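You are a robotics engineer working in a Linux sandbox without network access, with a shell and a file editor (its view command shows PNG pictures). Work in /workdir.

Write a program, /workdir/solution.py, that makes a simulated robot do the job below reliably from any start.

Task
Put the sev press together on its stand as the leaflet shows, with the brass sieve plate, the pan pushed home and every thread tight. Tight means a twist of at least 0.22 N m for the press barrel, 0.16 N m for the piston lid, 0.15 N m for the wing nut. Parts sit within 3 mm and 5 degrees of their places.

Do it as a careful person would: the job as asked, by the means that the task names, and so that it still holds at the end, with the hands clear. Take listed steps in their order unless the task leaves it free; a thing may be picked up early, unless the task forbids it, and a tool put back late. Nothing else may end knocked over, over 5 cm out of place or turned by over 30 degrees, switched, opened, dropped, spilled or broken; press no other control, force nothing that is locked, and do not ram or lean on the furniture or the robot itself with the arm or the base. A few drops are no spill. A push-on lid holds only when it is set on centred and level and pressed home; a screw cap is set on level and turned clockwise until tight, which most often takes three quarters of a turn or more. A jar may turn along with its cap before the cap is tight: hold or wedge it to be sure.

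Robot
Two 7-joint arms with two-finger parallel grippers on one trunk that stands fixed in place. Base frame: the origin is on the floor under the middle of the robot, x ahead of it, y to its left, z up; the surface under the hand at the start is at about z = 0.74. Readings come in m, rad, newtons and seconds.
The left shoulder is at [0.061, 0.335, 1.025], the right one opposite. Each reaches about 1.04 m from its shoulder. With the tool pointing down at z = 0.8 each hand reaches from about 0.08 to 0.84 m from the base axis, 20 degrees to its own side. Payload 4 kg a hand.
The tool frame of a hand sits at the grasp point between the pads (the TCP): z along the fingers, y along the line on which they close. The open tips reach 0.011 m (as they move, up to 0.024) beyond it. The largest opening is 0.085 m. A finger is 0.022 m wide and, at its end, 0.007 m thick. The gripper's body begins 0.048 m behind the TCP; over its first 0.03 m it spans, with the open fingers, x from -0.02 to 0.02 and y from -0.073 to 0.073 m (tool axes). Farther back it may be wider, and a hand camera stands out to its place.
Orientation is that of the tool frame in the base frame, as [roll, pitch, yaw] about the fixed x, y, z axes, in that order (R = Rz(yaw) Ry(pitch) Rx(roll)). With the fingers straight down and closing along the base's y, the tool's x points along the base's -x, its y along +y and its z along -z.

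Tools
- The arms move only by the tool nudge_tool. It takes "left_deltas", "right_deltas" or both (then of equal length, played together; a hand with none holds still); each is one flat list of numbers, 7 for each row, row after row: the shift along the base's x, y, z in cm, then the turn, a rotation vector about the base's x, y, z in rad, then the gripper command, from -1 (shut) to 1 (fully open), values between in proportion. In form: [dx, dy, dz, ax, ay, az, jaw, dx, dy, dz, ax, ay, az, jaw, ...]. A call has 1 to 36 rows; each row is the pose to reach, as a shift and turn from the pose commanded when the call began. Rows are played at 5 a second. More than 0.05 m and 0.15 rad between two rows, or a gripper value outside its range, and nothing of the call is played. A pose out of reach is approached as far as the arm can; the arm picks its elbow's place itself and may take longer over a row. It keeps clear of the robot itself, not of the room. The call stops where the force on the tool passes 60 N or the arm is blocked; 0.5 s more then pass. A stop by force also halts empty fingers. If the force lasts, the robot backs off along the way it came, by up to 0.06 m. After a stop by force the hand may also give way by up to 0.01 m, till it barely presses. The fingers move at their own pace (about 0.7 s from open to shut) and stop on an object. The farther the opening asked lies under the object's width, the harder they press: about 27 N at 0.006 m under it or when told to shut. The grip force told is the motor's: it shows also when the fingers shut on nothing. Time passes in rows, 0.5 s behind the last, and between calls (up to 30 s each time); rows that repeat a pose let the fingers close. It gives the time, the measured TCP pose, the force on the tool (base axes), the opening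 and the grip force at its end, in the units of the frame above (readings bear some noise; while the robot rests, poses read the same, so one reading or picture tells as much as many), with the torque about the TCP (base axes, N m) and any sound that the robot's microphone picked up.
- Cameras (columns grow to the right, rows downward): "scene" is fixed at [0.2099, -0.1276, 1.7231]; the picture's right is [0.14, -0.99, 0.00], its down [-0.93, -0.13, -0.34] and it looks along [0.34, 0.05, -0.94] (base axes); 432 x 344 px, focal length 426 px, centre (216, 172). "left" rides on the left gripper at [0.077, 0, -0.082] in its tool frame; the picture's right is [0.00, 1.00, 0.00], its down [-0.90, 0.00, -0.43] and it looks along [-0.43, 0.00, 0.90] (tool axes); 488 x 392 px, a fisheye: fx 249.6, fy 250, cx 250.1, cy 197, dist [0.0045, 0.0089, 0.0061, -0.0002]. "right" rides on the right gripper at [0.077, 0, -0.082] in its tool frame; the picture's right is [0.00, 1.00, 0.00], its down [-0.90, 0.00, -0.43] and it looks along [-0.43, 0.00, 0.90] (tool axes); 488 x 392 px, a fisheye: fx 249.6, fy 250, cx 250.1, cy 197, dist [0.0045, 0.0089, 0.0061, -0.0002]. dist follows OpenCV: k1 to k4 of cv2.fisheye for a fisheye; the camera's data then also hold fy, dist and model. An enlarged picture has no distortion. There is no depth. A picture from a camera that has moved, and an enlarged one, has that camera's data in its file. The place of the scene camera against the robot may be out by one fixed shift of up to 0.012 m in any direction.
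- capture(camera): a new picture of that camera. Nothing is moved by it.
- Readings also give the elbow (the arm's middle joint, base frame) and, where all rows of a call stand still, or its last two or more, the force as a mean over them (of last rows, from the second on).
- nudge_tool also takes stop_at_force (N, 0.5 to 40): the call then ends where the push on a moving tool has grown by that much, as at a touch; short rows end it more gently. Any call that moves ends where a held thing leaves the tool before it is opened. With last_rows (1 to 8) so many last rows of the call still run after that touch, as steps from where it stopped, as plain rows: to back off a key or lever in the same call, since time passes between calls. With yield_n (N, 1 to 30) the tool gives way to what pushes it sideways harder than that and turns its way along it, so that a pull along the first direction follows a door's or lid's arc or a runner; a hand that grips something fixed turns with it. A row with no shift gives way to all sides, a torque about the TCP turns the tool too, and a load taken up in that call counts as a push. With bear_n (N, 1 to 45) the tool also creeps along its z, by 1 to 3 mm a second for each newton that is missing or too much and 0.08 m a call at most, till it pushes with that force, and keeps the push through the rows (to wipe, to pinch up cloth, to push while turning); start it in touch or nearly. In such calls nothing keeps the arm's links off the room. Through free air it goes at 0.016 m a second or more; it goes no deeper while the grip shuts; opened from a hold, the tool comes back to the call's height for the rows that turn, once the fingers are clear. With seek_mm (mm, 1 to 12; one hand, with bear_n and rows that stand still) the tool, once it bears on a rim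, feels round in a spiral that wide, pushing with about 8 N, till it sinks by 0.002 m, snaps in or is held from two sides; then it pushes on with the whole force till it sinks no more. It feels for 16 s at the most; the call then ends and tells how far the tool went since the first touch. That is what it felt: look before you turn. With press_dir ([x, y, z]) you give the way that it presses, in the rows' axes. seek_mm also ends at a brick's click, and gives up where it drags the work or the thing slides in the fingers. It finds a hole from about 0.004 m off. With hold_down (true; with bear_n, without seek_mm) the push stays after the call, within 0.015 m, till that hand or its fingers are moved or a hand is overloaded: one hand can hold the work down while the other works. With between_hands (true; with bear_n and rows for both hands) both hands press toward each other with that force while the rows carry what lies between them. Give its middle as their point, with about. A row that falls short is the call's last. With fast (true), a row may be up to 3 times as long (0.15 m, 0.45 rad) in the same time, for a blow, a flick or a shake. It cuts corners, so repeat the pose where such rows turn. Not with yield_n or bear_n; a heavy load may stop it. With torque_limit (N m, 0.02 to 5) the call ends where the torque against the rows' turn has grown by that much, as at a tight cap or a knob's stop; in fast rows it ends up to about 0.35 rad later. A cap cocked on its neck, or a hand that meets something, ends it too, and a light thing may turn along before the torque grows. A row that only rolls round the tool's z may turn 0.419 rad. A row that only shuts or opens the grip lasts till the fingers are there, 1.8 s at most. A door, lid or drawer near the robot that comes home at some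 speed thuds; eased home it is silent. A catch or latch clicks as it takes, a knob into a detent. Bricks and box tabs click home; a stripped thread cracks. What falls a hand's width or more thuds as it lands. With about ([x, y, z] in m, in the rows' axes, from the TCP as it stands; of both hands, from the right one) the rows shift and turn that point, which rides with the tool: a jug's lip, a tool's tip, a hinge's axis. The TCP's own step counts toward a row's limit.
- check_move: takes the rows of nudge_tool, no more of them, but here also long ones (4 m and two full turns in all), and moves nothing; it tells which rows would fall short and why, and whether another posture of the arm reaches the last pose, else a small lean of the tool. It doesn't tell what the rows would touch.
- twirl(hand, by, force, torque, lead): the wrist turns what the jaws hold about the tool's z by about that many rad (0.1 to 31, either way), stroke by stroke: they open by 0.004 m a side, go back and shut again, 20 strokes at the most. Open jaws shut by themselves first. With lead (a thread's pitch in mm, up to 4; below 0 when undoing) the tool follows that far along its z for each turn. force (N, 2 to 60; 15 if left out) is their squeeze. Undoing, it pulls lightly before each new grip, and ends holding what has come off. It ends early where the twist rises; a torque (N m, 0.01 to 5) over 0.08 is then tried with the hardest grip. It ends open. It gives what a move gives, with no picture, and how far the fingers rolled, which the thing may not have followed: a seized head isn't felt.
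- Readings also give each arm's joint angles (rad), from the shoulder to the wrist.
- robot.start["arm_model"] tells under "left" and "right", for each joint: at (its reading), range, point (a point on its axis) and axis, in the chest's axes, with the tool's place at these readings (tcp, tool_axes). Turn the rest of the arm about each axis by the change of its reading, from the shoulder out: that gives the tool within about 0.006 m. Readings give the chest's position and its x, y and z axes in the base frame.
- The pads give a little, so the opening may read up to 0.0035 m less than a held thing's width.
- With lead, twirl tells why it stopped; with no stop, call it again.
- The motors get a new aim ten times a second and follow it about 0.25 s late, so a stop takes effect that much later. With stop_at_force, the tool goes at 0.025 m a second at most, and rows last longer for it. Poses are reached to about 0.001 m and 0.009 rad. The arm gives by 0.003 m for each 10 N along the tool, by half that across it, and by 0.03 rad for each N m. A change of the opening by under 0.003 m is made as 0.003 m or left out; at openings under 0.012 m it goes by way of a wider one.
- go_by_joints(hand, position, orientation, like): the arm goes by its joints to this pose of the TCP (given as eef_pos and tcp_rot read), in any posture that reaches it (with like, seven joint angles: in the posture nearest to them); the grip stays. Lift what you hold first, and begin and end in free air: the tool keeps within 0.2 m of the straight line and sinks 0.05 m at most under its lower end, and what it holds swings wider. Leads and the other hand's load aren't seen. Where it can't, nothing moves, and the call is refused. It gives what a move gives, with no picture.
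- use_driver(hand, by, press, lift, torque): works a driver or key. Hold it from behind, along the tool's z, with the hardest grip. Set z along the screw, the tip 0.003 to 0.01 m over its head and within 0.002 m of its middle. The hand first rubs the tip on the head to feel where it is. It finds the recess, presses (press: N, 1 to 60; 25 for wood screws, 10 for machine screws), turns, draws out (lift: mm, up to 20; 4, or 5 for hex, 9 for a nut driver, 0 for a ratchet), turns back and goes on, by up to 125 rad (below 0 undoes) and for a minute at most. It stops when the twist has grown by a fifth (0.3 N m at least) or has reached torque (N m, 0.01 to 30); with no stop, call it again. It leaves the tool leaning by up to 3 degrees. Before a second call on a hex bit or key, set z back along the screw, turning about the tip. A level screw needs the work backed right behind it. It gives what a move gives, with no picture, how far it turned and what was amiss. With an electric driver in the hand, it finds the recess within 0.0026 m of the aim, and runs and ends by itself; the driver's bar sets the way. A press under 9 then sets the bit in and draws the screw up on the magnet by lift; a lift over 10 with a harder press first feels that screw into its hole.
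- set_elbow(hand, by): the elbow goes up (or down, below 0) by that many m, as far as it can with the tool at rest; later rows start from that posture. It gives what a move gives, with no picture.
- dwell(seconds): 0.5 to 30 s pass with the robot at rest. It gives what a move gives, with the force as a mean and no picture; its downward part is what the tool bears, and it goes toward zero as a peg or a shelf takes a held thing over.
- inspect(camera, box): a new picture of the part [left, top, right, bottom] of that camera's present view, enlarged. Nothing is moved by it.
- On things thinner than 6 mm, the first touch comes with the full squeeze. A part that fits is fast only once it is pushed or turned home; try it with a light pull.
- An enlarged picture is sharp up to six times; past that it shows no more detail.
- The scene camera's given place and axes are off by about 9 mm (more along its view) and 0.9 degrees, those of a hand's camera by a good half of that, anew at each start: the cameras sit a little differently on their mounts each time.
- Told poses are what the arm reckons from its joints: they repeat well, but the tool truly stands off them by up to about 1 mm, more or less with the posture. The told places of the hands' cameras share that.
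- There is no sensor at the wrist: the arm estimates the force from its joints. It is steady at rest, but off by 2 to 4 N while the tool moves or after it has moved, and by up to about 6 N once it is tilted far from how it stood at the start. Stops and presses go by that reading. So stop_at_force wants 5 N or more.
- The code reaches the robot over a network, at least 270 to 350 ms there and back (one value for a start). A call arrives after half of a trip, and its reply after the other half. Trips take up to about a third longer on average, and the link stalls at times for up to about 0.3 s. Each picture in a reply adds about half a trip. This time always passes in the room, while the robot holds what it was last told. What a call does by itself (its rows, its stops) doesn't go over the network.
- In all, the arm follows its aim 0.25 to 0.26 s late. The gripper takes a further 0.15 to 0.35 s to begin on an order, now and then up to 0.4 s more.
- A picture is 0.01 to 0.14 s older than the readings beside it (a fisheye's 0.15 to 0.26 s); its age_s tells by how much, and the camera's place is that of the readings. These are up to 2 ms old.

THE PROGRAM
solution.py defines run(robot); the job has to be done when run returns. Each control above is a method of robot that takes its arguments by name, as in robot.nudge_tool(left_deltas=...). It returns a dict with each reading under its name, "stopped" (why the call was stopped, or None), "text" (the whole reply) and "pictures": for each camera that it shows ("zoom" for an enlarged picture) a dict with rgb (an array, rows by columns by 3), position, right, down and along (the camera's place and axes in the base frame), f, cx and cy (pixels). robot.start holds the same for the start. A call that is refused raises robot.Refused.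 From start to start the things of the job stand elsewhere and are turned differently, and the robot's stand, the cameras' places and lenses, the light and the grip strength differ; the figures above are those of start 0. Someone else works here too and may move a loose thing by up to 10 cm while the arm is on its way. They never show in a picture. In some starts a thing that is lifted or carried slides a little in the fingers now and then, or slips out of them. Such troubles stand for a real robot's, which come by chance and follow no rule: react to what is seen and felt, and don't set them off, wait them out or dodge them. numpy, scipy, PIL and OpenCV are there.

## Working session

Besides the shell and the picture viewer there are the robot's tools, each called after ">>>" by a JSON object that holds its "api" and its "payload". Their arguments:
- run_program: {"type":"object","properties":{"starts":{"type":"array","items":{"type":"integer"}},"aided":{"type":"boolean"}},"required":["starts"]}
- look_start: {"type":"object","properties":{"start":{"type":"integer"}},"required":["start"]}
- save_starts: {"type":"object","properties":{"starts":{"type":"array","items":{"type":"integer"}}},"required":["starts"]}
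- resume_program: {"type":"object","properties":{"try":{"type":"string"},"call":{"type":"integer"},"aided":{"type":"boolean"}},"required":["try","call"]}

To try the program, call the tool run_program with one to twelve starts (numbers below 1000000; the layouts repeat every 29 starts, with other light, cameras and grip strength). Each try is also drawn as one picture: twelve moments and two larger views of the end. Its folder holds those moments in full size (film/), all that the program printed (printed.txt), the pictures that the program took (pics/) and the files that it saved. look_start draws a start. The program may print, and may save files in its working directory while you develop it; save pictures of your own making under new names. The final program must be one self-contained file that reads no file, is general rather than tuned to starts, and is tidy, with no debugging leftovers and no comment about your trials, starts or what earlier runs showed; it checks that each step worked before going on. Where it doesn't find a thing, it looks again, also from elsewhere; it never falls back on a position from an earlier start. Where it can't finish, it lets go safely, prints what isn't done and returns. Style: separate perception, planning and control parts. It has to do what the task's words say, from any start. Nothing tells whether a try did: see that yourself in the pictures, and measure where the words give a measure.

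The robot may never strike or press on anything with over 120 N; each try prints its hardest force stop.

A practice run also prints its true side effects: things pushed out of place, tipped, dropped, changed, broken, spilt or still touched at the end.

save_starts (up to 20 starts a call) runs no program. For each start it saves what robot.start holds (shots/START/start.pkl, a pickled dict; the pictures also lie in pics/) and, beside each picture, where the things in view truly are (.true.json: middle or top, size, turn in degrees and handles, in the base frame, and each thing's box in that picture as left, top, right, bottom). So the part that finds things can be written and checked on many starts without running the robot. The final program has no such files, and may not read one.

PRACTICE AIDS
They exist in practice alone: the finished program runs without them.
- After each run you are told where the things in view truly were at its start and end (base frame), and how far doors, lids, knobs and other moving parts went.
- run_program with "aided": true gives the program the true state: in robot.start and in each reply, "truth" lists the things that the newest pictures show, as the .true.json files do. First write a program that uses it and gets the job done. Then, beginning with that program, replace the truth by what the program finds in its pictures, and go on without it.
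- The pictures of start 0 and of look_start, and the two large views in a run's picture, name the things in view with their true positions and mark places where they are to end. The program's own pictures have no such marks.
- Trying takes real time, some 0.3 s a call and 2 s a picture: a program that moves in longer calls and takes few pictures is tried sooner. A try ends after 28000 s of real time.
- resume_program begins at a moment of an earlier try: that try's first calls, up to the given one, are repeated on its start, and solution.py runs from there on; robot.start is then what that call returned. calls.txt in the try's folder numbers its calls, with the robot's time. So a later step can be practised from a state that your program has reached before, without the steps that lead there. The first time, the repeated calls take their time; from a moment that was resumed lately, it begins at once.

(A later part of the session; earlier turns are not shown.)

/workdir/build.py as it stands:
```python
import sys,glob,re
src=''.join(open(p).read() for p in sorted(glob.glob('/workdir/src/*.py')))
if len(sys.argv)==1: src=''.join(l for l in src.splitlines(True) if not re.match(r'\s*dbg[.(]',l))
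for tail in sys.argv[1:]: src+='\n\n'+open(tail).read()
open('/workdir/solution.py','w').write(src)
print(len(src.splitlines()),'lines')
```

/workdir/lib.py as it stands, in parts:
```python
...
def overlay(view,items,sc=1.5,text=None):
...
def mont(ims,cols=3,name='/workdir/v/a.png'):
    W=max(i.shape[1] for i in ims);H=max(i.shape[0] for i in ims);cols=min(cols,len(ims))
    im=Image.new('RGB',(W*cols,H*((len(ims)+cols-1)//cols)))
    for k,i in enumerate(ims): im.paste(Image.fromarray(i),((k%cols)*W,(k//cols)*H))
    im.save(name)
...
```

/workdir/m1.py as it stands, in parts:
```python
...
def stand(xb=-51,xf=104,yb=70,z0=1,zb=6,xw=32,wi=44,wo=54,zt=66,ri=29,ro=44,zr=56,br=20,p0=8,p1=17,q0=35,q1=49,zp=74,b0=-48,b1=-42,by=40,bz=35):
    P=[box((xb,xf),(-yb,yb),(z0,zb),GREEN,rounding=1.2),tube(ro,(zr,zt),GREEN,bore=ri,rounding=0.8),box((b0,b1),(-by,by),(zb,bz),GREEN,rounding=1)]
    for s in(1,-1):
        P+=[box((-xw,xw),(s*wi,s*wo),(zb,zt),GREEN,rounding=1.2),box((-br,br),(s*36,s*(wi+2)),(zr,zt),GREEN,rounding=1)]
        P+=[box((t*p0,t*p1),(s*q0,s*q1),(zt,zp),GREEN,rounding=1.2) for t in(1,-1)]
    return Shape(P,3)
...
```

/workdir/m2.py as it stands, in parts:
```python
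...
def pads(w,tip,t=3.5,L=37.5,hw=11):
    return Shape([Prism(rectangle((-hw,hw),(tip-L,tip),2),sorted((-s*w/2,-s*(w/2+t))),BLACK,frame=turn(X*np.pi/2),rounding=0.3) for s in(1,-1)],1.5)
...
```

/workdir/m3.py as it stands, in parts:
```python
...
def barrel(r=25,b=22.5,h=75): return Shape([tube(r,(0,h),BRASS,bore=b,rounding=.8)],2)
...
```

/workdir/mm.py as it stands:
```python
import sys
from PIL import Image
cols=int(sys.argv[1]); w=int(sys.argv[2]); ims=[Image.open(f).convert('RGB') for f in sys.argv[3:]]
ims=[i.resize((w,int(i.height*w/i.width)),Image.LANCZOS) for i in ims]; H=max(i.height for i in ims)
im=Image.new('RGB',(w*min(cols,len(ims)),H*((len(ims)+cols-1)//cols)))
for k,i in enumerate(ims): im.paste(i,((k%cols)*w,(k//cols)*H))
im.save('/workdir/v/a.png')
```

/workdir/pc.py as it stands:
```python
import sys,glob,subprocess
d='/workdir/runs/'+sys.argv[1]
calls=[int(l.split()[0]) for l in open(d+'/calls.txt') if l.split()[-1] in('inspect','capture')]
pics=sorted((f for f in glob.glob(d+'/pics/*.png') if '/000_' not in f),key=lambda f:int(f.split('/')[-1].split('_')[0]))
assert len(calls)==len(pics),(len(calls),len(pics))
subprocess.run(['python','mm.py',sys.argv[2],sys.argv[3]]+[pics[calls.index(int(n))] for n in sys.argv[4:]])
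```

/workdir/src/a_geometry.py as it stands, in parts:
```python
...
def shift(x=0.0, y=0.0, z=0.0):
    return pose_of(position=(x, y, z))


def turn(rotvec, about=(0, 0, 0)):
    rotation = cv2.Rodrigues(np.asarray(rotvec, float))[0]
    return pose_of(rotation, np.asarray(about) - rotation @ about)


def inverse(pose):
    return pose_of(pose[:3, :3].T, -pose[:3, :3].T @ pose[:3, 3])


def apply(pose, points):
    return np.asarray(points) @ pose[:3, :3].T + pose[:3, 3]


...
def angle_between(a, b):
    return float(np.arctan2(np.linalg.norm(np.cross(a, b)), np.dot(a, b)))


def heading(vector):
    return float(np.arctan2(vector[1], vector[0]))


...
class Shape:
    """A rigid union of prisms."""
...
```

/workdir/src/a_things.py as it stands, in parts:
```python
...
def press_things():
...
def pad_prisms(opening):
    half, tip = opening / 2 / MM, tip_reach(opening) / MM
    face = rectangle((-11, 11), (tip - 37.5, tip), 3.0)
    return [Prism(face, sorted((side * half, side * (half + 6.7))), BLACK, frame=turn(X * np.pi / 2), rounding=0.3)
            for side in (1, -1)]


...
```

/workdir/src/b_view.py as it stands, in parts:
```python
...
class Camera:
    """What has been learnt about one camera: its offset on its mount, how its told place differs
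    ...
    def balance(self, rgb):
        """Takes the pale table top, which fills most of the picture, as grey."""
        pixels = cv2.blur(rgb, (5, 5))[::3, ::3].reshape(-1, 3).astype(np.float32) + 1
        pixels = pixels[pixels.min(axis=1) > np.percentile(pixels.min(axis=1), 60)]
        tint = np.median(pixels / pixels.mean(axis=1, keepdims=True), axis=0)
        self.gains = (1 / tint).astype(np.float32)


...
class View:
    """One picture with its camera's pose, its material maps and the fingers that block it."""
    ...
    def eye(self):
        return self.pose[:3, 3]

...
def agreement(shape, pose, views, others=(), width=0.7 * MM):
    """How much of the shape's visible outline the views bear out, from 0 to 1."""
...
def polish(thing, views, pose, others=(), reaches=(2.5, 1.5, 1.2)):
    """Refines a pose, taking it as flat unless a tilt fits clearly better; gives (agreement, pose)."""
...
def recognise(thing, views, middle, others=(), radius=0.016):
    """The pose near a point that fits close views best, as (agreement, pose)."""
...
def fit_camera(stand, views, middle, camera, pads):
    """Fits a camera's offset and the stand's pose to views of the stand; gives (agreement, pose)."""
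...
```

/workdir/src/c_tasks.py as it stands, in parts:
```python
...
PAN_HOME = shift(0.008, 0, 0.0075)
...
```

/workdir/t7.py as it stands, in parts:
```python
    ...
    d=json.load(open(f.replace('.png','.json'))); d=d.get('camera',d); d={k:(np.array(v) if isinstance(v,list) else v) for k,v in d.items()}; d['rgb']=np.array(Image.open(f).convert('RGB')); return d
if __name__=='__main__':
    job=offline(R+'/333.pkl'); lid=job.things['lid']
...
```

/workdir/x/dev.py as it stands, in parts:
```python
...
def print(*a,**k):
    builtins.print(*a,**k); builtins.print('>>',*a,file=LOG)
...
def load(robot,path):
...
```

```bash
cd /workdir && cat src/d_arm.py && cat off.py && sed -n 1,70p runs/084_start129/calls.txt | awk '{printf "%s:%s ",$1,$4}' && ls runs/084_start129/pics | head -60 | tr '\n' ' '
```

```text
# ======================================================================================
# Control
# ======================================================================================

class Trouble(Exception):
    """A step did not work out."""


class Arm:
    """One arm with its gripper and its camera."""

    def __init__(self, robot, side):
        self.robot, self.side = robot, side
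        self.reply = robot.start
        self.kinematics = Kinematics(robot.start["arm_model"][side], robot.start["chest position"])
        self.camera = Camera()
        self.overview = View(robot.start["pictures"][side], self.camera)
        self.jaw = WIDEST
        self.held = None
        self.in_hand = None
        self.grasp = None
        place = np.array([0.42, 0.38 * self.kinematics.outward, 1.06])
        self.rest = shift(*place) @ turn(Z * np.pi) @ DOWN

    def call(self, control, **arguments):
        try:
            return getattr(self.robot, control)(**arguments)
        except self.robot.Refused as refusal:
            raise Trouble(f"{control} was refused: {refusal}") from None

    def reading(self, name):
        return np.array(self.reply[f"{self.side}_{name}"])

    @property
    def pose(self):
        return pose_of(Rotation.from_euler("xyz", self.reading("tcp_rot")).as_matrix(), self.reading("eef_pos"))

    @property
    def opening(self):
        return float(self.reading("opening"))

    @property
    def twist(self):
        """The torque against a clockwise turn of the tool."""
        return float(-self.reading("ft_torque") @ self.pose[:3, 2])

    @property
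    def joints(self):
        return self.reading("joint angles")

    @property
    def forearm(self):
        return unit(self.kinematics.wrist(self.pose) - self.reading("elbow"))

    @property
    def flipped(self):
        """Whether the wrist has bent over to its other side, where the plans do not hold."""
        return self.joints[5] < 0

    @property
    def load(self):
        """The hand and what it holds, as bodies in the tool frame. From a rough pinch a thing may
        swing down until it hangs."""
        bodies = [(hand_shape(self.opening), np.eye(4))]
        if self.held:
            bodies.append((self.held.shape, self.in_hand))
        if self.held and self.grasp.rough:
            pinch = (tip_reach(self.opening) - 0.01) * Z
            x, _, z = apply(self.in_hand, self.held.shape.centre) - pinch
            bodies.append((self.held.shape, turn(-Y * np.arctan2(x, max(z, 0.01)), pinch) @ self.in_hand))
        return bodies

    @property
    def gripping(self):
        """Whether something keeps the fingers from closing as far as they were told to."""
        return self.opening > self.jaw + 0.0015

    def send(self, path, **options):
        """Plays up to 36 poses as one call and returns why it stopped early, if it did."""
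        start = self.pose
        jaw = float(np.clip(2 * self.jaw / WIDEST - 1, -1, 1))
        rows = [[*(100 * (pose[:3, 3] - start[:3, 3])), *rotvec_between(start, pose), jaw] for pose in path]
        self.reply = self.call("nudge_tool", **{f"{self.side}_deltas": np.ravel(rows).tolist()}, **options)
        return self.reply["stopped"]

    def is_at(self, goal):
        return (np.linalg.norm(goal[:3, 3] - self.pose[:3, 3]) < 0.008
                and np.linalg.norm(rotvec_between(goal, self.pose)) < 0.04)

    def follow(self, path, **options):
        """Moves along a path through free air."""
        while len(path):
            turns = [np.linalg.norm(rotvec_between(self.pose, pose)) for pose in path[:36]]
            count = max(1, int(np.argmax(np.append(turns, np.pi) > 1.9)))
            stopped = self.send(path[:count], **options)
            if stopped:
                raise Trouble(f"the {self.side} arm was stopped: {stopped}")
            goal, path = path[count - 1], path[count:]
            if not self.is_at(goal):
                self.send(straight(self.pose, goal, 0.005)[:36], stop_at_force=15)
            if not self.is_at(goal):
                dbg('short', goal[:3, 3], self.pose[:3, 3], rotvec_between(goal, self.pose), self.reading('joint angles'), self.reading('contact_force'), self.reply['text'][-200:])
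                if np.linalg.norm(self.reading("contact_force")) < 10 and not self.flipped:
                    self.kinematics.barred.append(self.kinematics.wrist(goal))
                raise Trouble(f"the {self.side} arm fell short")
            self.raise_elbow()

    def slide(self, goal, step=0.01):
        self.follow(straight(self.pose, goal, step))

    def feel(self, goal, force=8.0, step=0.002):
        """Moves straight to a pose, slowly; tells whether a touch ended the move."""
        path = straight(self.pose, goal, step)
        parts = [path[k:k + 36] for k in range(0, len(path), 36)]
        stopped = any(self.send(part, stop_at_force=force) or not self.is_at(part[-1]) for part in parts)
        return stopped or np.linalg.norm(goal[:3, 3] - self.pose[:3, 3]) > 0.003

    def resting_twist(self):
        self.reply = self.call("dwell", seconds=1.0)
        return self.twist

    def seek(self):
        """Feels round in a spiral until what the hand holds sinks into its seat."""
        self.send([self.pose] * 2, bear_n=9, seek_mm=4, press_dir=[0, 0, -1])

    def spin(self, start, angle, step=0.14, pitch=0.0, **options):
        """Turns the tool about the axis of a pose, following a thread; gives the pose that it has
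        come to on that axis, and whether the turn was stopped."""
        def turned(by):
            return start @ shift(z=pitch * by / (2 * np.pi)) @ turn(Z * by)

        count = int(abs(angle) / step) + 1
        for angles in np.array_split(np.linspace(0, angle, count + 1)[1:], int(abs(angle) / 1.7) + 1):
            if self.send([turned(by) for by in angles], **options):
                return turned(angles[-1] + heading((inverse(turned(angles[-1])) @ self.pose)[:, 0])), True
        return turned(angle), False

    def tighten(self, tool, torque, idle):
        """Turns on in small steps until the twist has risen over the idle one by the torque; gives
        the pose come to and whether it has."""
        twists = [0.0] * 3
        while self.kinematics.roll(tool) < 2.6 and np.mean(twists[-3:]) < torque:
            if len(twists) > 12 and np.mean(twists[-5:]) < torque / 4:
                break
            tool = self.spin(tool, 0.06)[0]
            twists.append(self.twist - idle)
        dbg('tighten', np.round(twists[3:], 2).tolist(), idle)
        return tool, np.mean(twists[-3:]) >= torque

    def twirl(self, angle, torque, pitch):
        """Screws what lies between the fingers; gives the angle turned and whether it is tight."""
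        self.reply = self.call("twirl", hand=self.side, by=angle, force=20, torque=torque, lead=np.sign(angle) * pitch)
        self.jaw = self.opening
        reason = self.reply["stopped"] or ""
        slipped_at = re.search(r"too hard.* ([\d.]+) N m", reason)
        tight = "torque asked for" in reason or bool(slipped_at) and float(slipped_at[1]) > 0.8 * torque
        return abs(self.reply["fingers rolled"]), tight

    def raise_elbow(self):
        top = self.kinematics.posture(self.pose)[0]
        if np.linalg.norm(top - self.reading("elbow")) > 0.05:
            self.reply = self.call("set_elbow", hand=self.side, by=0.3)

    def unwind(self, pose):
        """Goes to a pose in free air by the joints, into the posture that the plans count on."""
        angles = Rotation.from_matrix(pose[:3, :3]).as_euler("xyz")
        self.reply = self.call("go_by_joints", hand=self.side, position=pose[:3, 3].tolist(),
                               orientation=angles.tolist(), like=self.kinematics.joints(pose))

    def unflip(self):
        """High over the table, unrolls the hand, bends the wrist back through straight and untwists
        the forearm."""
        wrist, outward = self.kinematics.wrist, self.kinematics.outward
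        self.feel(shift(z=wrist(self.rest)[2] + 0.04 - wrist(self.pose)[2]) @ self.pose, 15.0, 0.02)
        self.feel(shift(self.rest[0, 3] - self.pose[0, 3]) @ self.pose, 15.0, 0.02)
        if wrist(self.pose)[2] < wrist(self.rest)[2] - 0.03:
            raise Trouble(f"the {self.side} hand cannot be lifted")
        self.spin(self.pose, -outward * self.joints[6])
        bend = swing(self.pose[:3, 2], self.forearm)
        dbg('unflip', self.pose[:3, 3], self.joints, self.reading('elbow'), self.reply['stopped'])
        self.swivel(bend + 0.5 * unit(bend))
        if not self.flipped:
            self.swivel(-outward * self.joints[4] * self.forearm)
        self.raise_elbow()
        dbg('unflip', self.pose[:3, 3], self.joints, self.reading('elbow'), self.reply['stopped'])

    def swivel(self, rotvec):
        """Turns the hand about the wrist."""
        start, wrist = self.pose, self.kinematics.wrist(self.pose)
        for shares in np.linspace(0, 1, 49)[1:].reshape(2, -1):
            self.send([turn(share * rotvec, wrist) @ start for share in shares])
            dbg('unflip', self.pose[:3, 3], self.reading('joint angles'), self.reading('elbow'), self.reply['stopped'])

    def set_jaw(self, opening):
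        self.jaw = float(np.clip(opening, 0, WIDEST))
        self.send([self.pose])

    def grip(self, width, gentle=False):
        """Shuts on a thing; tells whether it has the width that it should."""
        self.set_jaw(width - (0.003 if gentle else 0.0065))
        return self.gripping and abs(self.opening - width) < 0.003

    def picture(self, point=None, radius=0.0):
        """A view from the hand's camera: all of it, or enlarged on a ball round a point."""
        if point is None:
            picture = self.call("capture", camera=self.side)["pictures"][self.side]
        else:
            point = apply(self.overview.tool @ inverse(self.pose), point)
            size = self.overview.size
            half = np.clip(radius * self.overview.pixels_per_metre(point), size[0] / 12, size[1] / 2 - 1)
            middle = np.clip(self.overview.project(point), half, size - half)
            window = np.round(np.concatenate([middle - half, middle + half])).astype(int).tolist()
            picture = self.call("inspect", camera=self.side, box=window)["pictures"]["zoom"]
        if not self.camera.count:
            self.camera.balance(picture["rgb"])
        self.camera.compare(picture, self.pose)
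        return View(picture, self.camera, self.opening)


from lib import *
exec(open('/workdir/x/dev.py').read())
class Dummy:
    Refused=KeyError
    def __init__(s,st): s.start=st['start']; s.r=dict(st['arms'][0]['reply']); s.r.update({k:v for k,v in st['arms'][1]['reply'].items() if k.startswith('right')})
    def dwell(s,**k): return s.r
def offline(path): return load(Dummy(pickle.load(open(path,'rb'))),path)[0]
import json
import glob
def oldview(job,d,n):
    calls=[int(l.split()[0]) for l in open(d+'/calls.txt') if l.split()[-1] in('inspect','capture')]
    pics=sorted((f for f in glob.glob(d+'/pics/*.json') if '/000_' not in f),key=lambda f:int(f.split('/')[-1].split('_')[0]))
    if len(calls)!=len(pics): print('count',len(calls),len(pics))
    f=pics[calls.index(n)]; p=json.load(open(f)); p['rgb']=cv2.imread(f[:-4]+'png')[...,::-1].copy()
    return lambda arm,opening=.07: View(p,job.arms[arm].camera,opening)
1:go_by_joints 2:go_by_joints 3:nudge_tool 4:capture 5:nudge_tool 6:capture 7:nudge_tool 8:nudge_tool 9:capture 10:nudge_tool 11:capture 12:nudge_tool 13:inspect 14:nudge_tool 15:inspect 16:nudge_tool 17:inspect 18:nudge_tool 19:set_elbow 20:inspect 21:nudge_tool 22:set_elbow 23:inspect 24:nudge_tool 25:inspect 26:nudge_tool 27:inspect 28:nudge_tool 29:inspect 30:nudge_tool 31:nudge_tool 32:nudge_tool 33:nudge_tool 34:inspect 35:nudge_tool 36:inspect 37:nudge_tool 38:inspect 39:nudge_tool 40:set_elbow 41:inspect 42:nudge_tool 43:set_elbow 44:inspect 45:nudge_tool 46:inspect 47:nudge_tool 48:inspect 49:nudge_tool 50:inspect 51:nudge_tool 52:nudge_tool 53:inspect 54:nudge_tool 55:inspect 56:nudge_tool 57:inspect 58:nudge_tool 59:inspect 60:nudge_tool 61:inspect 62:nudge_tool 63:inspect 64:nudge_tool 65:inspect 66:nudge_tool 67:inspect 68:nudge_tool 69:inspect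 70:nudge_tool 000_left.json 000_left.png 000_right.json 000_right.png 000_scene.json 000_scene.png 006_left.json 006_left.png 009_left.json 009_left.png 013_right.json 013_right.png 015_right.json 015_right.png 018_zoom.json 018_zoom.png 020_zoom.json 020_zoom.png 023_zoom.json 023_zoom.png 026_zoom.json 026_zoom.png 031_zoom.json 031_zoom.png 033_zoom.json 033_zoom.png 036_zoom.json 036_zoom.png 038_zoom.json 038_zoom.png 045_zoom.json 045_zoom.png 047_zoom.json 047_zoom.png 050_zoom.json 050_zoom.png 053_zoom.json 053_zoom.png 057_zoom.json 057_zoom.png 059_zoom.json 059_zoom.png 062_zoom.json 062_zoom.png 064_zoom.json 064_zoom.png 068_zoom.json 068_zoom.png 070_zoom.json 070_zoom.png 073_zoom.json 073_zoom.png 075_zoom.json 075_zoom.png 078_zoom.json 078_zoom.png 080_zoom.json 080_zoom.png 083_zoom.json 083_zoom.png 
```

```bash
cd /workdir && python pc.py 084_start129 4 400 618 620 622 624 626 629 631 633 && cat x/dev.py | head -120
```

```text
import pickle,sys,time,os,traceback,builtins
np.set_printoptions(suppress=True,precision=4,linewidth=200)
LOG=open('log.txt','a',buffering=1)
def print(*a,**k):
    builtins.print(*a,**k); builtins.print('>>',*a,file=LOG)
NAMES={'stand':'press stand','large board':'cup and plate board','small board':'barrel board','leaflet':'press leaflet','pan':'catch pan','cup':'lugged cup','sieve plate':'brass sieve plate','slot plate':'steel slot plate','barrel':'press barrel','lid':'piston lid','crank':'crank','wing nut':'wing nut'}
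class Spy:
    job=None
    def __init__(s,robot): s.robot=robot; s.start=robot.start; s.n=0; s.Refused=robot.Refused; s.truth={t['name']:t for t in robot.start.get('truth') or []}; dbg.spy=s; s.busy=set()
    def __getattr__(s,n):
        f=getattr(s.robot,n)
        if not callable(f): return f
        def g(**k):
            try: r=f(**k)
            finally: s.n+=1
            s.last=r
            if s.job:
                for a in s.job.arms:
                    if a.held: s.busy.add(NAMES[a.held.name])
            for t in r.get('truth') or []:
                o=s.truth.get(t['name']); s.truth[t['name']]=t
                if o and t['name'] not in s.busy and np.linalg.norm(np.subtract(o['centre'],t['centre']))>.006: dbg('MOVED',t['name'],np.subtract(t['centre'],o['centre']),'yaw',o['yaw'],t['yaw'],'tilt',o['tilt'],t['tilt'])
                s.busy.discard(t['name'])
            return r
        return g
def save(job,name,**extra):
    spy=job.arms[0].robot
    st=dict(n=spy.n,edge=job.edge,active=job.arms.index(job.active),things={k:(t.pose,t.fitted) for k,t in job.things.items()},extra=extra,
        arms=[dict(cam=vars(a.camera),jaw=a.jaw,held=a.held and a.held.name,in_hand=a.in_hand,grasp=a.grasp and vars(a.grasp),reply={k:v for k,v in a.reply.items() if k not in('pictures','truth')}) for a in job.arms],
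        start={k:v for k,v in spy.first.items() if k!='truth'})
    pickle.dump(st,open(f'{spy.n}.pkl','wb')); dbg('==',name,f'cpu {time.process_time():.0f} rss {__import__("resource").getrusage(0).ru_maxrss//1000}',f"clock {job.active.reply.get('clock')}")
def load(robot,path):
    st=pickle.load(open(path,'rb')); spy=Spy(robot); spy.start=spy.first=st['start']; spy.n=st['n']; job=spy.job=Job(spy)
    for k,(p,f) in st['things'].items(): job.things[k].pose,job.things[k].fitted=p,f
    for a,d in zip(job.arms,st['arms']):
        vars(a.camera).update(d['cam']); a.jaw=d['jaw']; a.held=d['held'] and job.things[d['held']]; a.in_hand=d['in_hand']; a.reply=d['reply']; a.grasp=d.get('grasp') and Grasp(**{k.replace('grounded','press'):v for k,v in d['grasp'].items()})
    job.active=job.arms[st['active']]; job.edge=st.get('edge') or job.things['small board'].pose[0,3]-.385
    r=spy.dwell(seconds=.5)
    for a in job.arms: a.reply=r
    return job,st['extra']
def fresh(robot):
    spy=Spy(robot); spy.first=robot.start; spy.job=Job(spy); return spy.job
def draw(view,items,name,sc=1.5):
    im=cv2.resize(view.raw,None,fx=sc,fy=sc,interpolation=cv2.INTER_CUBIC)
    for k,(shape,pose) in enumerate(items[:1]):
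        e=shape.seen_from(apply(inverse(pose),view.eye))
        e=e.take(view.sees(apply(pose,e.points),items[:k]+items[k+1:]))
        for u,o,c in zip((view.project(apply(pose,e.points))+0.5)*sc-0.5,e.outline,e.contour):
            cv2.circle(im,(int(u[0]*16),int(u[1]*16)),12,(255,0,255) if o else (0,200,255) if c else (255,60,0),-1,cv2.LINE_AA,4)
    cv2.imwrite(name+'.jpg',im[...,::-1])
def dbg(*a,views=(),items=()):
    out=[]; first=None; spy=dbg.spy; th=spy.job and next((spy.job.things[x] for x in a if isinstance(x,str) and x in spy.job.things),None)
    c=th.shape.centre if th else np.zeros(3)
    for x in a:
        if isinstance(x,np.ndarray) and x.shape==(4,4):
            if first is None:
                first=x; out.append(f'at{(apply(x,c)*1e3).round().astype(int)} tilt{np.degrees(angle_between(x[:3,2],Z)):.0f} yaw{np.degrees(heading(x[:,0])):.0f}')
                t=th and spy.truth.get(NAMES[th.name])
                if t: out.append(f"err{((apply(x,c)-t['centre'])*1e3).round().astype(int)} T{t['tilt']},{t['yaw']:.0f}")
            else: out.append(f'd{((apply(first,c)-apply(x,c))*1e3).round(1)} {np.degrees(th.turn_between(first,x) if th else 0):.1f}deg')
        elif isinstance(x,np.ndarray): out.append(str((x*1e3).round(1) if np.abs(x).max()<.15 else x.round(2)))
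        elif isinstance(x,Move):
            lean=lambda p:np.degrees(angle_between((p@x.grasp.tool)[:3,2],-Z)); out.append(f'{x.arm.side} c{x.cost:.1f} lean {lean(x.source):.0f}>{lean(x.way[0]):.0f} w{x.grasp.width*1e3:.0f} o{x.opening*1e3:.0f}')
        elif isinstance(x,(float,np.floating)): out.append(f'{x*1e3:.1f}mm' if abs(x)<.09 else f'{x:.2f}')
        elif x is not None: out.append(str(x)[:300 if a[0]=='seek' else 90])
    builtins.print(spy.n,*out,file=LOG)
    for k,v in enumerate(views): draw(v,list(items),f'v{spy.n}_{a[0].replace(" ","")}{k}')
dbg.save=save
dbg.fault=lambda t: isinstance(t,Trouble) or print('FAULT',traceback.format_exc())
def say(arm,tag=''):
    print(tag,'pos',(arm.pose[:3,3]*1e3).round(1),'F',arm.reading('contact_force'),'T',arm.reading('ft_torque'),'open',arm.opening,'|',arm.reply['stopped'])
def run(robot):
    job=fresh(robot); job.work(); save(job,'end')
```

View /workdir/v/a.png

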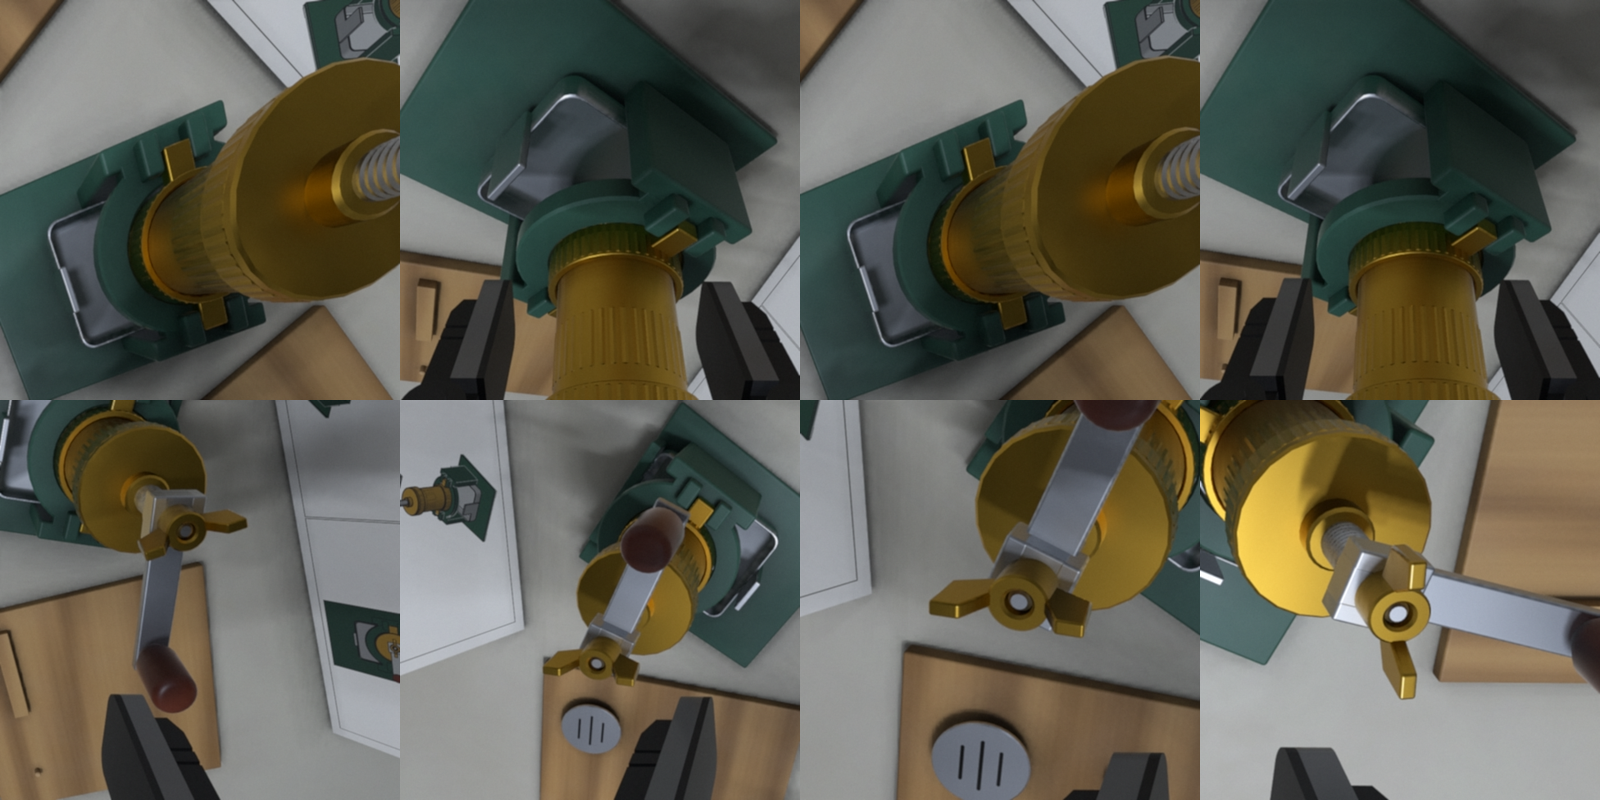

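```bash
cd /workdir && python build.py x/dev.py >/dev/null; cat lib.py | head -20; cat > t31.py <<'E'
from off import *
d='/workdir/runs/084_start129'
calls=[int(l.split()[0]) for l in open(d+'/calls.txt') if l.split()[-1] in('inspect','capture')]
pics=sorted((f for f in glob.glob(d+'/pics/*.json') if '/000_' not in f),key=lambda f:int(f.split('/')[-1].split('_')[0]))
def raw(n):
    f=pics[calls.index(n)]; p=json.load(open(f)); p['rgb']=cv2.imread(f[:-4]+'png')[...,::-1].copy(); return p
cams={'left':Camera(),'right':Camera()}
cams['left'].balance(raw(4)['rgb']); cams['right'].balance(raw(9)['rgb'])
def view(n,side,o=.085): return View(raw(n),cams[side],o)
T={t.name:t for t in press_things()}; stand=T['stand']
if __name__=='__main__':
    out={}
    for side,ns,ps in (('right',(13,15,17,20,23,25),(27,29)),('left',(34,36,38,41,44,46),(48,50))):
        V=[view(n,side) for n in ns]; pads=[]
        for n,o in zip(ps,(.06,.02)):
            v=view(n,side,o); v.blockers=[]; pads.append((v,Shape(pad_prisms(o),1.5),v.tool))
        s,p=fit_camera(stand,V,np.array([.6,.02,.77]),cams[side],pads); builtins.print(side,s,p[:3,3],np.degrees(heading(p[:,0])))
        out[side]=cams[side].offset; out['stand']=p
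    pickle.dump(out,open('cal129.pkl','wb'))
    for n in (599,601,604,606,608,611,614,616,618,620,622,624): builtins.print(n,raw(n)['position'],raw(n).get('camera'))
E
python t31.py; python pc.py 084_start129 4 400 604 606 608 611 614 616 455 457
```

```text
import pickle,glob,sys,time
exec(''.join(open(p).read() for p in sorted(glob.glob('/workdir/src/*.py'))))
def dbg(*a,**k): pass
from PIL import Image
def overlay(view,items,sc=1.5,text=None):
    im=cv2.resize(view.raw,None,fx=sc,fy=sc,interpolation=cv2.INTER_CUBIC)
    for k,(shape,pose) in enumerate(items):
        e=shape.seen_from(apply(inverse(pose),view.eye))
        e=e.take(view.sees(apply(pose,e.points),items[:k]+items[k+1:]))
        for u,o,c in zip((view.project(apply(pose,e.points))+0.5)*sc-0.5,e.outline,e.contour):
            cv2.circle(im,(int(u[0]*16),int(u[1]*16)),12,(255,0,255) if o else (0,200,255) if c else (255,60,0),-1,cv2.LINE_AA,4)
    if text: cv2.putText(im,text,(3,14),0,0.45,(255,255,255),3);cv2.putText(im,text,(3,14),0,0.45,(0,0,0),1)
    return im
def mont(ims,cols=3,name='/workdir/v/a.png'):
    W=max(i.shape[1] for i in ims);H=max(i.shape[0] for i in ims);cols=min(cols,len(ims))
    im=Image.new('RGB',(W*cols,H*((len(ims)+cols-1)//cols)))
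    for k,i in enumerate(ims): im.paste(Image.fromarray(i),((k%cols)*W,(k//cols)*H))
    im.save(name)
def data(s): return pickle.load(open(f'/workdir/data/{s}.pkl','rb'))
STARTS=sorted(int(f.split('/')[-1][:-4]) for f in glob.glob('/workdir/data/[0-9]*.pkl'))
right 0.5409135459400837 [0.6494 0.031  0.7396] 156.87399631237773
left 0.4604389024109285 [0.6499 0.0301 0.7369] 156.86688736915897
599 [0.7246, 0.1024, 1.1397] None
601 [0.6148, -0.0884, 1.1374] None
604 [0.4996, -0.0063, 0.9705] None
606 [0.6412, 0.1146, 0.9886] None
608 [0.5139, -0.0919, 1.07] None
611 [0.6381, 0.2052, 1.0664] None
614 [0.5518, 0.0616, 0.9819] None
616 [0.5842, 0.1935, 0.9243] None
618 [0.5525, 0.0618, 0.982] None
620 [0.5839, 0.1935, 0.9278] None
622 [0.5519, 0.0617, 0.9815] None
624 [0.584, 0.1934, 0.927] NoneTraceback (most recent call last):
  File "/workdir/pc.py", line 6, in <module>
    subprocess.run(['python','mm.py',sys.argv[2],sys.argv[3]]+[pics[calls.index(int(n))] for n in sys.argv[4:]])
                                                                    ~~~~~~~~~~~^^^^^^^^
ValueError: 455 is not in list
```

View /workdir/v/a.png

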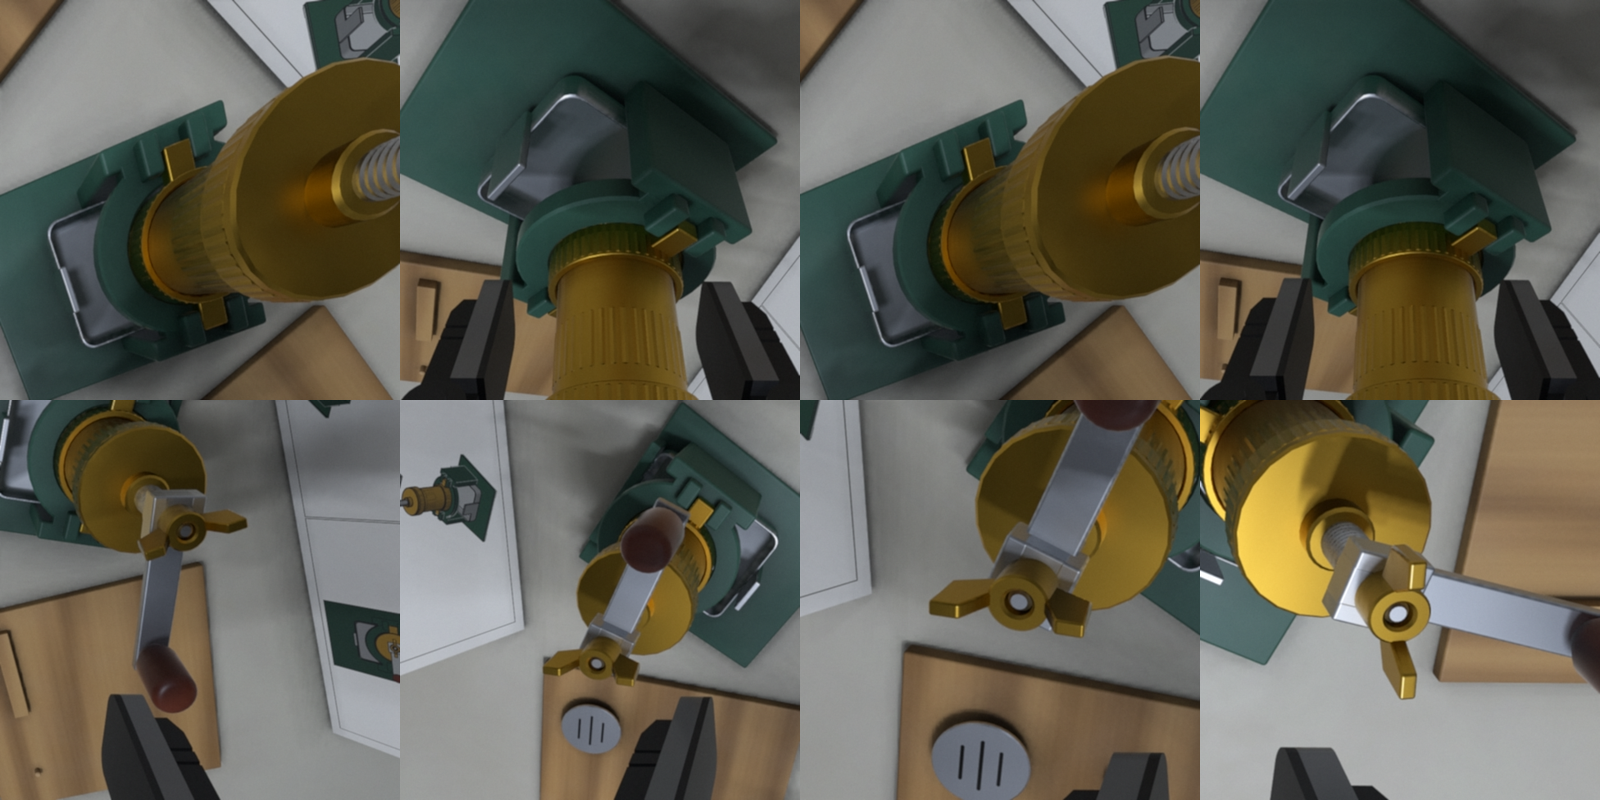

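```bash
cd /workdir && cat > t32.py <<'E'
from t31 import *
C=pickle.load(open('cal129.pkl','rb'))
for s in('left','right'): cams[s].offset=C[s]
builtins.print([ (n,open(d+'/calls.txt').read().count('')) for n in ()])
pan=T['pan']
def side_of(n):
    p=raw(n); return p.get('name'),list(p)
builtins.print(side_of(604))
for side in('left','right'):
  for o in (.05,):
    V=[view(n,side,o) for n in (604,606)]
    s,p=recognise(stand,V,np.array([.612,.04,.775])); builtins.print(side,s,p[:3,3],np.degrees(heading(p[:,0])),np.degrees(angle_between(p[:3,2],Z)))
    home=p@PAN_HOME
    cup=p@shift(z=.0563)@turn(Z*np.pi/2); barrel=cup@shift(z=.0105); lid=barrel@shift(z=.0573)
    others=[(stand.shape,p),(T['cup'].shape,cup),(T['barrel'].shape,barrel),(T['lid'].shape,lid)]
    ims=[]
    for ns in((614,616),(618,620),(622,624)):
        V=[view(n,side,o) for n in ns]
        for k in(1,2):
            sc,q=polish(pan,V[:k],home,others,(5,3.5,2.5,1.5,1.2)); e=inverse(home)@q
            builtins.print(ns,k,round(sc/pan.match,2),(e[:3,3]*1e3).round(1),np.degrees(angle_between(e[:3,2],Z)).round(1),np.degrees(heading(e[:,0])).round(1),'home',round(agreement(pan.shape,home,V[:k],others,.001)/pan.match,2))
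        sc2,q2=recognise(pan,V,apply(q,pan.shape.centre),others); e=inverse(home)@q2
        builtins.print('   rec',round(sc2/pan.match,2),(e[:3,3]*1e3).round(1),np.degrees(angle_between(e[:3,2],Z)).round(1))
        if ns[0]==614: ims+=[overlay(v,[(pan.shape,q)]+others) for v in V]
    mont(ims,2,f'/workdir/v/{side}.png')
E
python t32.py
```

```text
[]
(None, ['position', 'right', 'down', 'along', 'f', 'cx', 'cy', 'age_s', 'rgb'])
left 0.39138759418167457 [0.6365 0.028  0.7378] 156.59839944944386 0.2868274616328623
(614, 616) 1 1.01 [-0.4  1.   0.9] 0.3 0.3 home 0.58
(614, 616) 2 0.79 [-0.4  1.1  1. ] 0.2 0.1 home 0.49
   rec 0.92 [-2.1  3.   8.3] 0.3
(618, 620) 1 1.04 [-1.8  1.   3.1] 2.3 -0.0 home 0.68
(618, 620) 2 0.79 [-0.4  0.8  1.3] 0.2 0.2 home 0.52
   rec 1.03 [-2.1 -0.8  5.9] 9.7
(622, 624) 1 1.02 [-1.9  1.2  3.2] 2.5 -0.2 home 0.64
(622, 624) 2 0.78 [-0.4  0.9  1.3] 0.2 0.1 home 0.51
   rec 0.83 [-5.   0.4 11.3] 13.2
right 0.12982664176317882 [0.6346 0.0354 0.7408] 155.99343260120878 0.3915326377372343
(614, 616) 1 0.22 [-2.6  4.9  4.7] 0.4 -6.2 home 0.06
(614, 616) 2 0.27 [-4.6  4.2 -3.9] 0.4 -3.9 home 0.08
   rec 0.98 [-13.1  10.5 -11.7] 0.4
(618, 620) 1 0.24 [-2.2  3.3  8.7] 0.4 -5.4 home 0.06
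(618, 620) 2 0.27 [-4.5  4.2 -4.3] 0.4 -4.3 home 0.08
   rec 0.97 [-13.2  10.2 -11.5] 0.4
(622, 624) 1 0.23 [-2.1  4.3  7.8] 0.4 -5.9 home 0.06
(622, 624) 2 0.28 [-5.9  2.1 -2.8] 0.4 -0.5 home 0.08
   rec 0.99 [-13.   10.1 -11.5] 0.4
```

```bash
cd /workdir && sed -n 1,110p src/a_geometry.py; cat > t33.py <<'E'
from lib import *
B=turn(Z*2.7)@turn(X*.003)@shift(.6,0,.74)
for k in range(36):
    new=turn(np.random.randn(3)*.002)@B
    B=new@inverse(B)@B
    if k%3==2: print(k+1,np.abs(B[:3,:3]@B[:3,:3].T-np.eye(3)).max())
E
python t33.py; sed -n 440,475p runs/084_start129/calls.txt | awk '{printf "%s:%s ",$1,$4}'; sed -n 110,173p src/c_reach.py
```

```text
"""Assembles the sev press: pan, cup, sieve plate, barrel, lid, crank and wing nut on the stand.

The file has five parts: geometry (shapes of the things and the hand), perception (poses from
pictures), planning (reach, clearance, grasps), control (arm moves) and the job itself.
Poses are 4 x 4 matrices in the base frame. Shapes are written in mm; all else is in m.
"""
import functools
import itertools
import math
import re
from dataclasses import dataclass

import cv2
import numpy as np
from scipy.spatial.transform import Rotation

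# ======================================================================================
# Geometry
# ======================================================================================

MM = 0.001
X, Y, Z = np.eye(3)
TABLE = 0.74
WIDEST = 0.085
MOUNT = np.array([[0, -0.90254, -0.43061, 0.077], [1, 0, 0, 0], [0, -0.43061, 0.90254, -0.082], [0, 0, 0, 1]])
DOWN = np.diag([-1.0, 1.0, -1.0, 1.0])
BRASS, STEEL, GREEN, RED, WOOD, BLACK, PAPER = range(7)


def unit(v):
    v = np.asarray(v, float)
    return v / np.maximum(np.linalg.norm(v, axis=-1, keepdims=True), 1e-12)


def wrap(angle, period=2 * np.pi):
    return (angle + period / 2) % period - period / 2


def pose_of(rotation=None, position=(0, 0, 0)):
    pose = np.eye(4)
    if rotation is not None:
        pose[:3, :3] = rotation
    pose[:3, 3] = position
    return pose


def shift(x=0.0, y=0.0, z=0.0):
    return pose_of(position=(x, y, z))


def turn(rotvec, about=(0, 0, 0)):
    rotation = cv2.Rodrigues(np.asarray(rotvec, float))[0]
    return pose_of(rotation, np.asarray(about) - rotation @ about)


def inverse(pose):
    return pose_of(pose[:3, :3].T, -pose[:3, :3].T @ pose[:3, 3])


def apply(pose, points):
    return np.asarray(points) @ pose[:3, :3].T + pose[:3, 3]


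def rotvec_between(start, end):
    """The turn, about base axes, that takes one pose's axes to the other's."""
    return Rotation.from_matrix(end[:3, :3] @ start[:3, :3].T).as_rotvec()


def swing(a, b):
    """The shortest turn that takes direction a to direction b."""
    normal = np.cross(a, b)
    return unit(normal) * angle_between(a, b)


def angle_between(a, b):
    return float(np.arctan2(np.linalg.norm(np.cross(a, b)), np.dot(a, b)))


def heading(vector):
    return float(np.arctan2(vector[1], vector[0]))


def level(angle):
    return np.array([np.cos(angle), np.sin(angle), 0.0])


def circle(radius, centre=(0, 0), sides=None):
    angles = np.linspace(0, 2 * np.pi, sides or (36 if radius > 12 else 20), endpoint=False)
    return np.column_stack([np.cos(angles), np.sin(angles)]) * radius + centre


def rectangle(x, y, corner=0.0):
    centres = [(x[1] - corner, y[1] - corner), (x[0] + corner, y[1] - corner),
               (x[0] + corner, y[0] + corner), (x[1] - corner, y[0] + corner)]
    arc = np.linspace(0, np.pi / 2, 5) if corner else [0.0]
    return np.array([centre + corner * level(k * np.pi / 2 + a)[:2]
                     for k, centre in enumerate(centres) for a in arc])


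class Prism:
    """A convex outline (counter-clockwise, mm) drawn out along z, with an optional hole."""

    def __init__(self, outline, z, material, hole=None, rounding=0.4, frame=None):
        self.outline = np.asarray(outline, float) * MM
        self.hole = None if hole is None else np.asarray(hole, float) * MM
        self.z = np.asarray(z, float) * MM
        self.material = material
        self.rounding = rounding * MM
        self.frame = np.eye(4) if frame is None else frame
        caps = np.array([[0, 0, -1, -self.z[0]], [0, 0, 1, self.z[1]]])
3 1.8219464171411683e-15
6 4.871699609976922e-14
9 1.3085461120594097e-12
12 3.537629737933008e-11
15 9.592438024646302e-10
18 2.5866791033797325e-08
21 7.007620299809828e-07
24 1.90752416132475e-05
27 0.0005160493471104678
30 0.013798833197170787
33 0.36332024458132844
36 12028.495788233668
440:nudge_tool 441:nudge_tool 442:nudge_tool 443:nudge_tool 444:nudge_tool 445:inspect 446:nudge_tool 447:nudge_tool 448:set_elbow 449:inspect 450:nudge_tool 451:nudge_tool 452:inspect 453:nudge_tool 454:inspect 455:nudge_tool 456:nudge_tool 457:inspect 458:nudge_tool 459:inspect 460:nudge_tool 461:nudge_tool 462:set_elbow 463:capture 464:nudge_tool 465:capture 466:nudge_tool 467:nudge_tool 468:set_elbow 469:capture 470:nudge_tool 471:capture 472:nudge_tool 473:inspect 474:nudge_tool 475:inspect     return limit


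def carried(load, pose):
    return [(shape, pose @ offset) for shape, offset in load]


def route(kinematics, start, goal, load, obstacles, margin):
    """A path for the tool and its load that is lifted and drawn in as far as needed to keep a margin
    from the obstacles, or None. Near its ends it may be as close to them as the ends are."""
    gaps = np.array([clearance(kinematics.limb(load, pose), obstacles) for pose in (start, goal)])
    if gaps[1] < 0:
        return None
    slack = min(0.0, *kinematics.slack([start, goal])) - 0.004
    far = np.linalg.norm(goal[:2, 3] - start[:2, 3]) > 0.1 or np.linalg.norm(rotvec_between(start, goal)) > 0.6

    def via(pose, height, pull):
        rise = TABLE + height - min(shape.lowest(place) for shape, place in carried(load, pose))
        inward = unit((kinematics.shoulder - pose[:3, 3]) * [1, 1, 0])
        return shift(*(pull * inward + max(rise, 0) * Z)) @ pose

    detours = [(height, pull, pull) for height, pull in DETOURS if height or not far]
    detours += [(height, *pulls) for height, pull in DETOURS if pull for pulls in ((pull, 0), (0, pull))]
    for height, *pulls in detours:
        stops = [via(end, height, pull) for end, pull in zip((start, goal), pulls)]
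        stops = [start] + [stop for stop, end in zip(stops, (start, goal)) if not np.allclose(stop, end)] + [goal]
        path = np.concatenate([kinematics.blend(a, b) for a, b in itertools.pairwise(stops)])
        if kinematics.slack(path).min() < slack:
            continue
        away = np.linalg.norm(path[:, None, :3, 3] - [start[:3, 3], goal[:3, 3]], axis=-1)
        needed = np.minimum(margin, (gaps - 0.3 * np.abs(gaps) - 0.001 + 6 * margin * away).min(axis=1))
        if all(clearance(kinematics.limb(load, pose), obstacles, margin + MM) >= least
               for pose, least in zip(path, needed)):
            return path
    return None


@functools.lru_cache(maxsize=None)
def sight_lines():
    """Tool axes, and rays of the hand's camera that pass clear of the fingers, for viewing."""
    axes, rays, costs = [], [], []
    for azimuth, lean, bearing, aside in itertools.product(
            np.arange(24) * np.pi / 12, (0, 0.2, 0.4, -0.2), (0.05, 0.25, 0.42), (0, 0.35, -0.35)):
        axes.append(turn(Z * azimuth) @ DOWN @ turn(-Y * lean))
        rays.append(unit([-np.sin(bearing), np.sin(aside), np.cos(bearing)]))
        costs.append(0.5 * abs(lean) + 0.4 * abs(aside) + 0.3 * abs(bearing - 0.3))
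    return np.array(axes), np.array(rays), np.array(costs)


def viewpoints(kinematics, start, point, distance, slant, eyes=()):
    """Reachable tool poses that view the point at about this slant and from a new side, best first."""
    poses, rays, costs = (values.copy() for values in sight_lines())
    sight = np.einsum("nij,nj->ni", poses[:, :3, :3], rays)
    poses[:, :3, 3] = point - distance * sight - poses[:, :3, :3] @ MOUNT[:3, 3]
    costs += 3 * np.abs(np.arccos(-sight[:, 2]) - slant)
    costs += np.linalg.norm(poses[:, :3, 3] - start[:3, 3], axis=1)
    costs += 0.15 * np.abs(kinematics.roll(poses) - kinematics.roll(start))
    for eye in eyes:
        costs += 4 * np.maximum(0.85 - np.arccos(np.clip(sight @ unit(point - eye), -1, 1)), 0)
    order = [k for k in np.argsort(costs)]
    reachable = kinematics.slack(poses) > 0.005
    return [(costs[k], poses[k]) for k in order if reachable[k]]
```

```bash
cd /workdir && sed -n 405,446p runs/084_start129/calls.txt | awk '{printf "%s:%s:%s ",$1,$2,$4}'; python pc.py 084_start129 4 400 445 449 452 454 457 459 473 475
```

```text
405:1295.5:nudge_tool 406:1295.8:capture 407:1297.0:nudge_tool 408:1297.3:inspect 409:1298.8:nudge_tool 410:1302.6:nudge_tool 411:1306.5:nudge_tool 412:1307.5:nudge_tool 413:1309.8:nudge_tool 414:1311.8:nudge_tool 415:1316.9:nudge_tool 416:1318.8:set_elbow 417:1322.9:nudge_tool 418:1323.2:inspect 419:1329.3:nudge_tool 420:1330.7:nudge_tool 421:1332.1:nudge_tool 422:1338.2:nudge_tool 423:1338.5:inspect 424:1344.7:nudge_tool 425:1345.0:inspect 426:1351.1:nudge_tool 427:1352.5:nudge_tool 428:1354.8:nudge_tool 429:1355.2:capture 430:1356.4:nudge_tool 431:1356.7:inspect 432:1362.3:nudge_tool 433:1364.5:nudge_tool 434:1366.5:nudge_tool 435:1370.1:nudge_tool 436:1370.4:inspect 437:1372.2:nudge_tool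 438:1372.5:inspect 439:1373.6:nudge_tool 440:1377.3:nudge_tool 441:1382.9:nudge_tool 442:1384.3:nudge_tool 443:1385.8:nudge_tool 444:1387.5:nudge_tool 445:1387.9:inspect 446:1390.3:nudge_tool 
```

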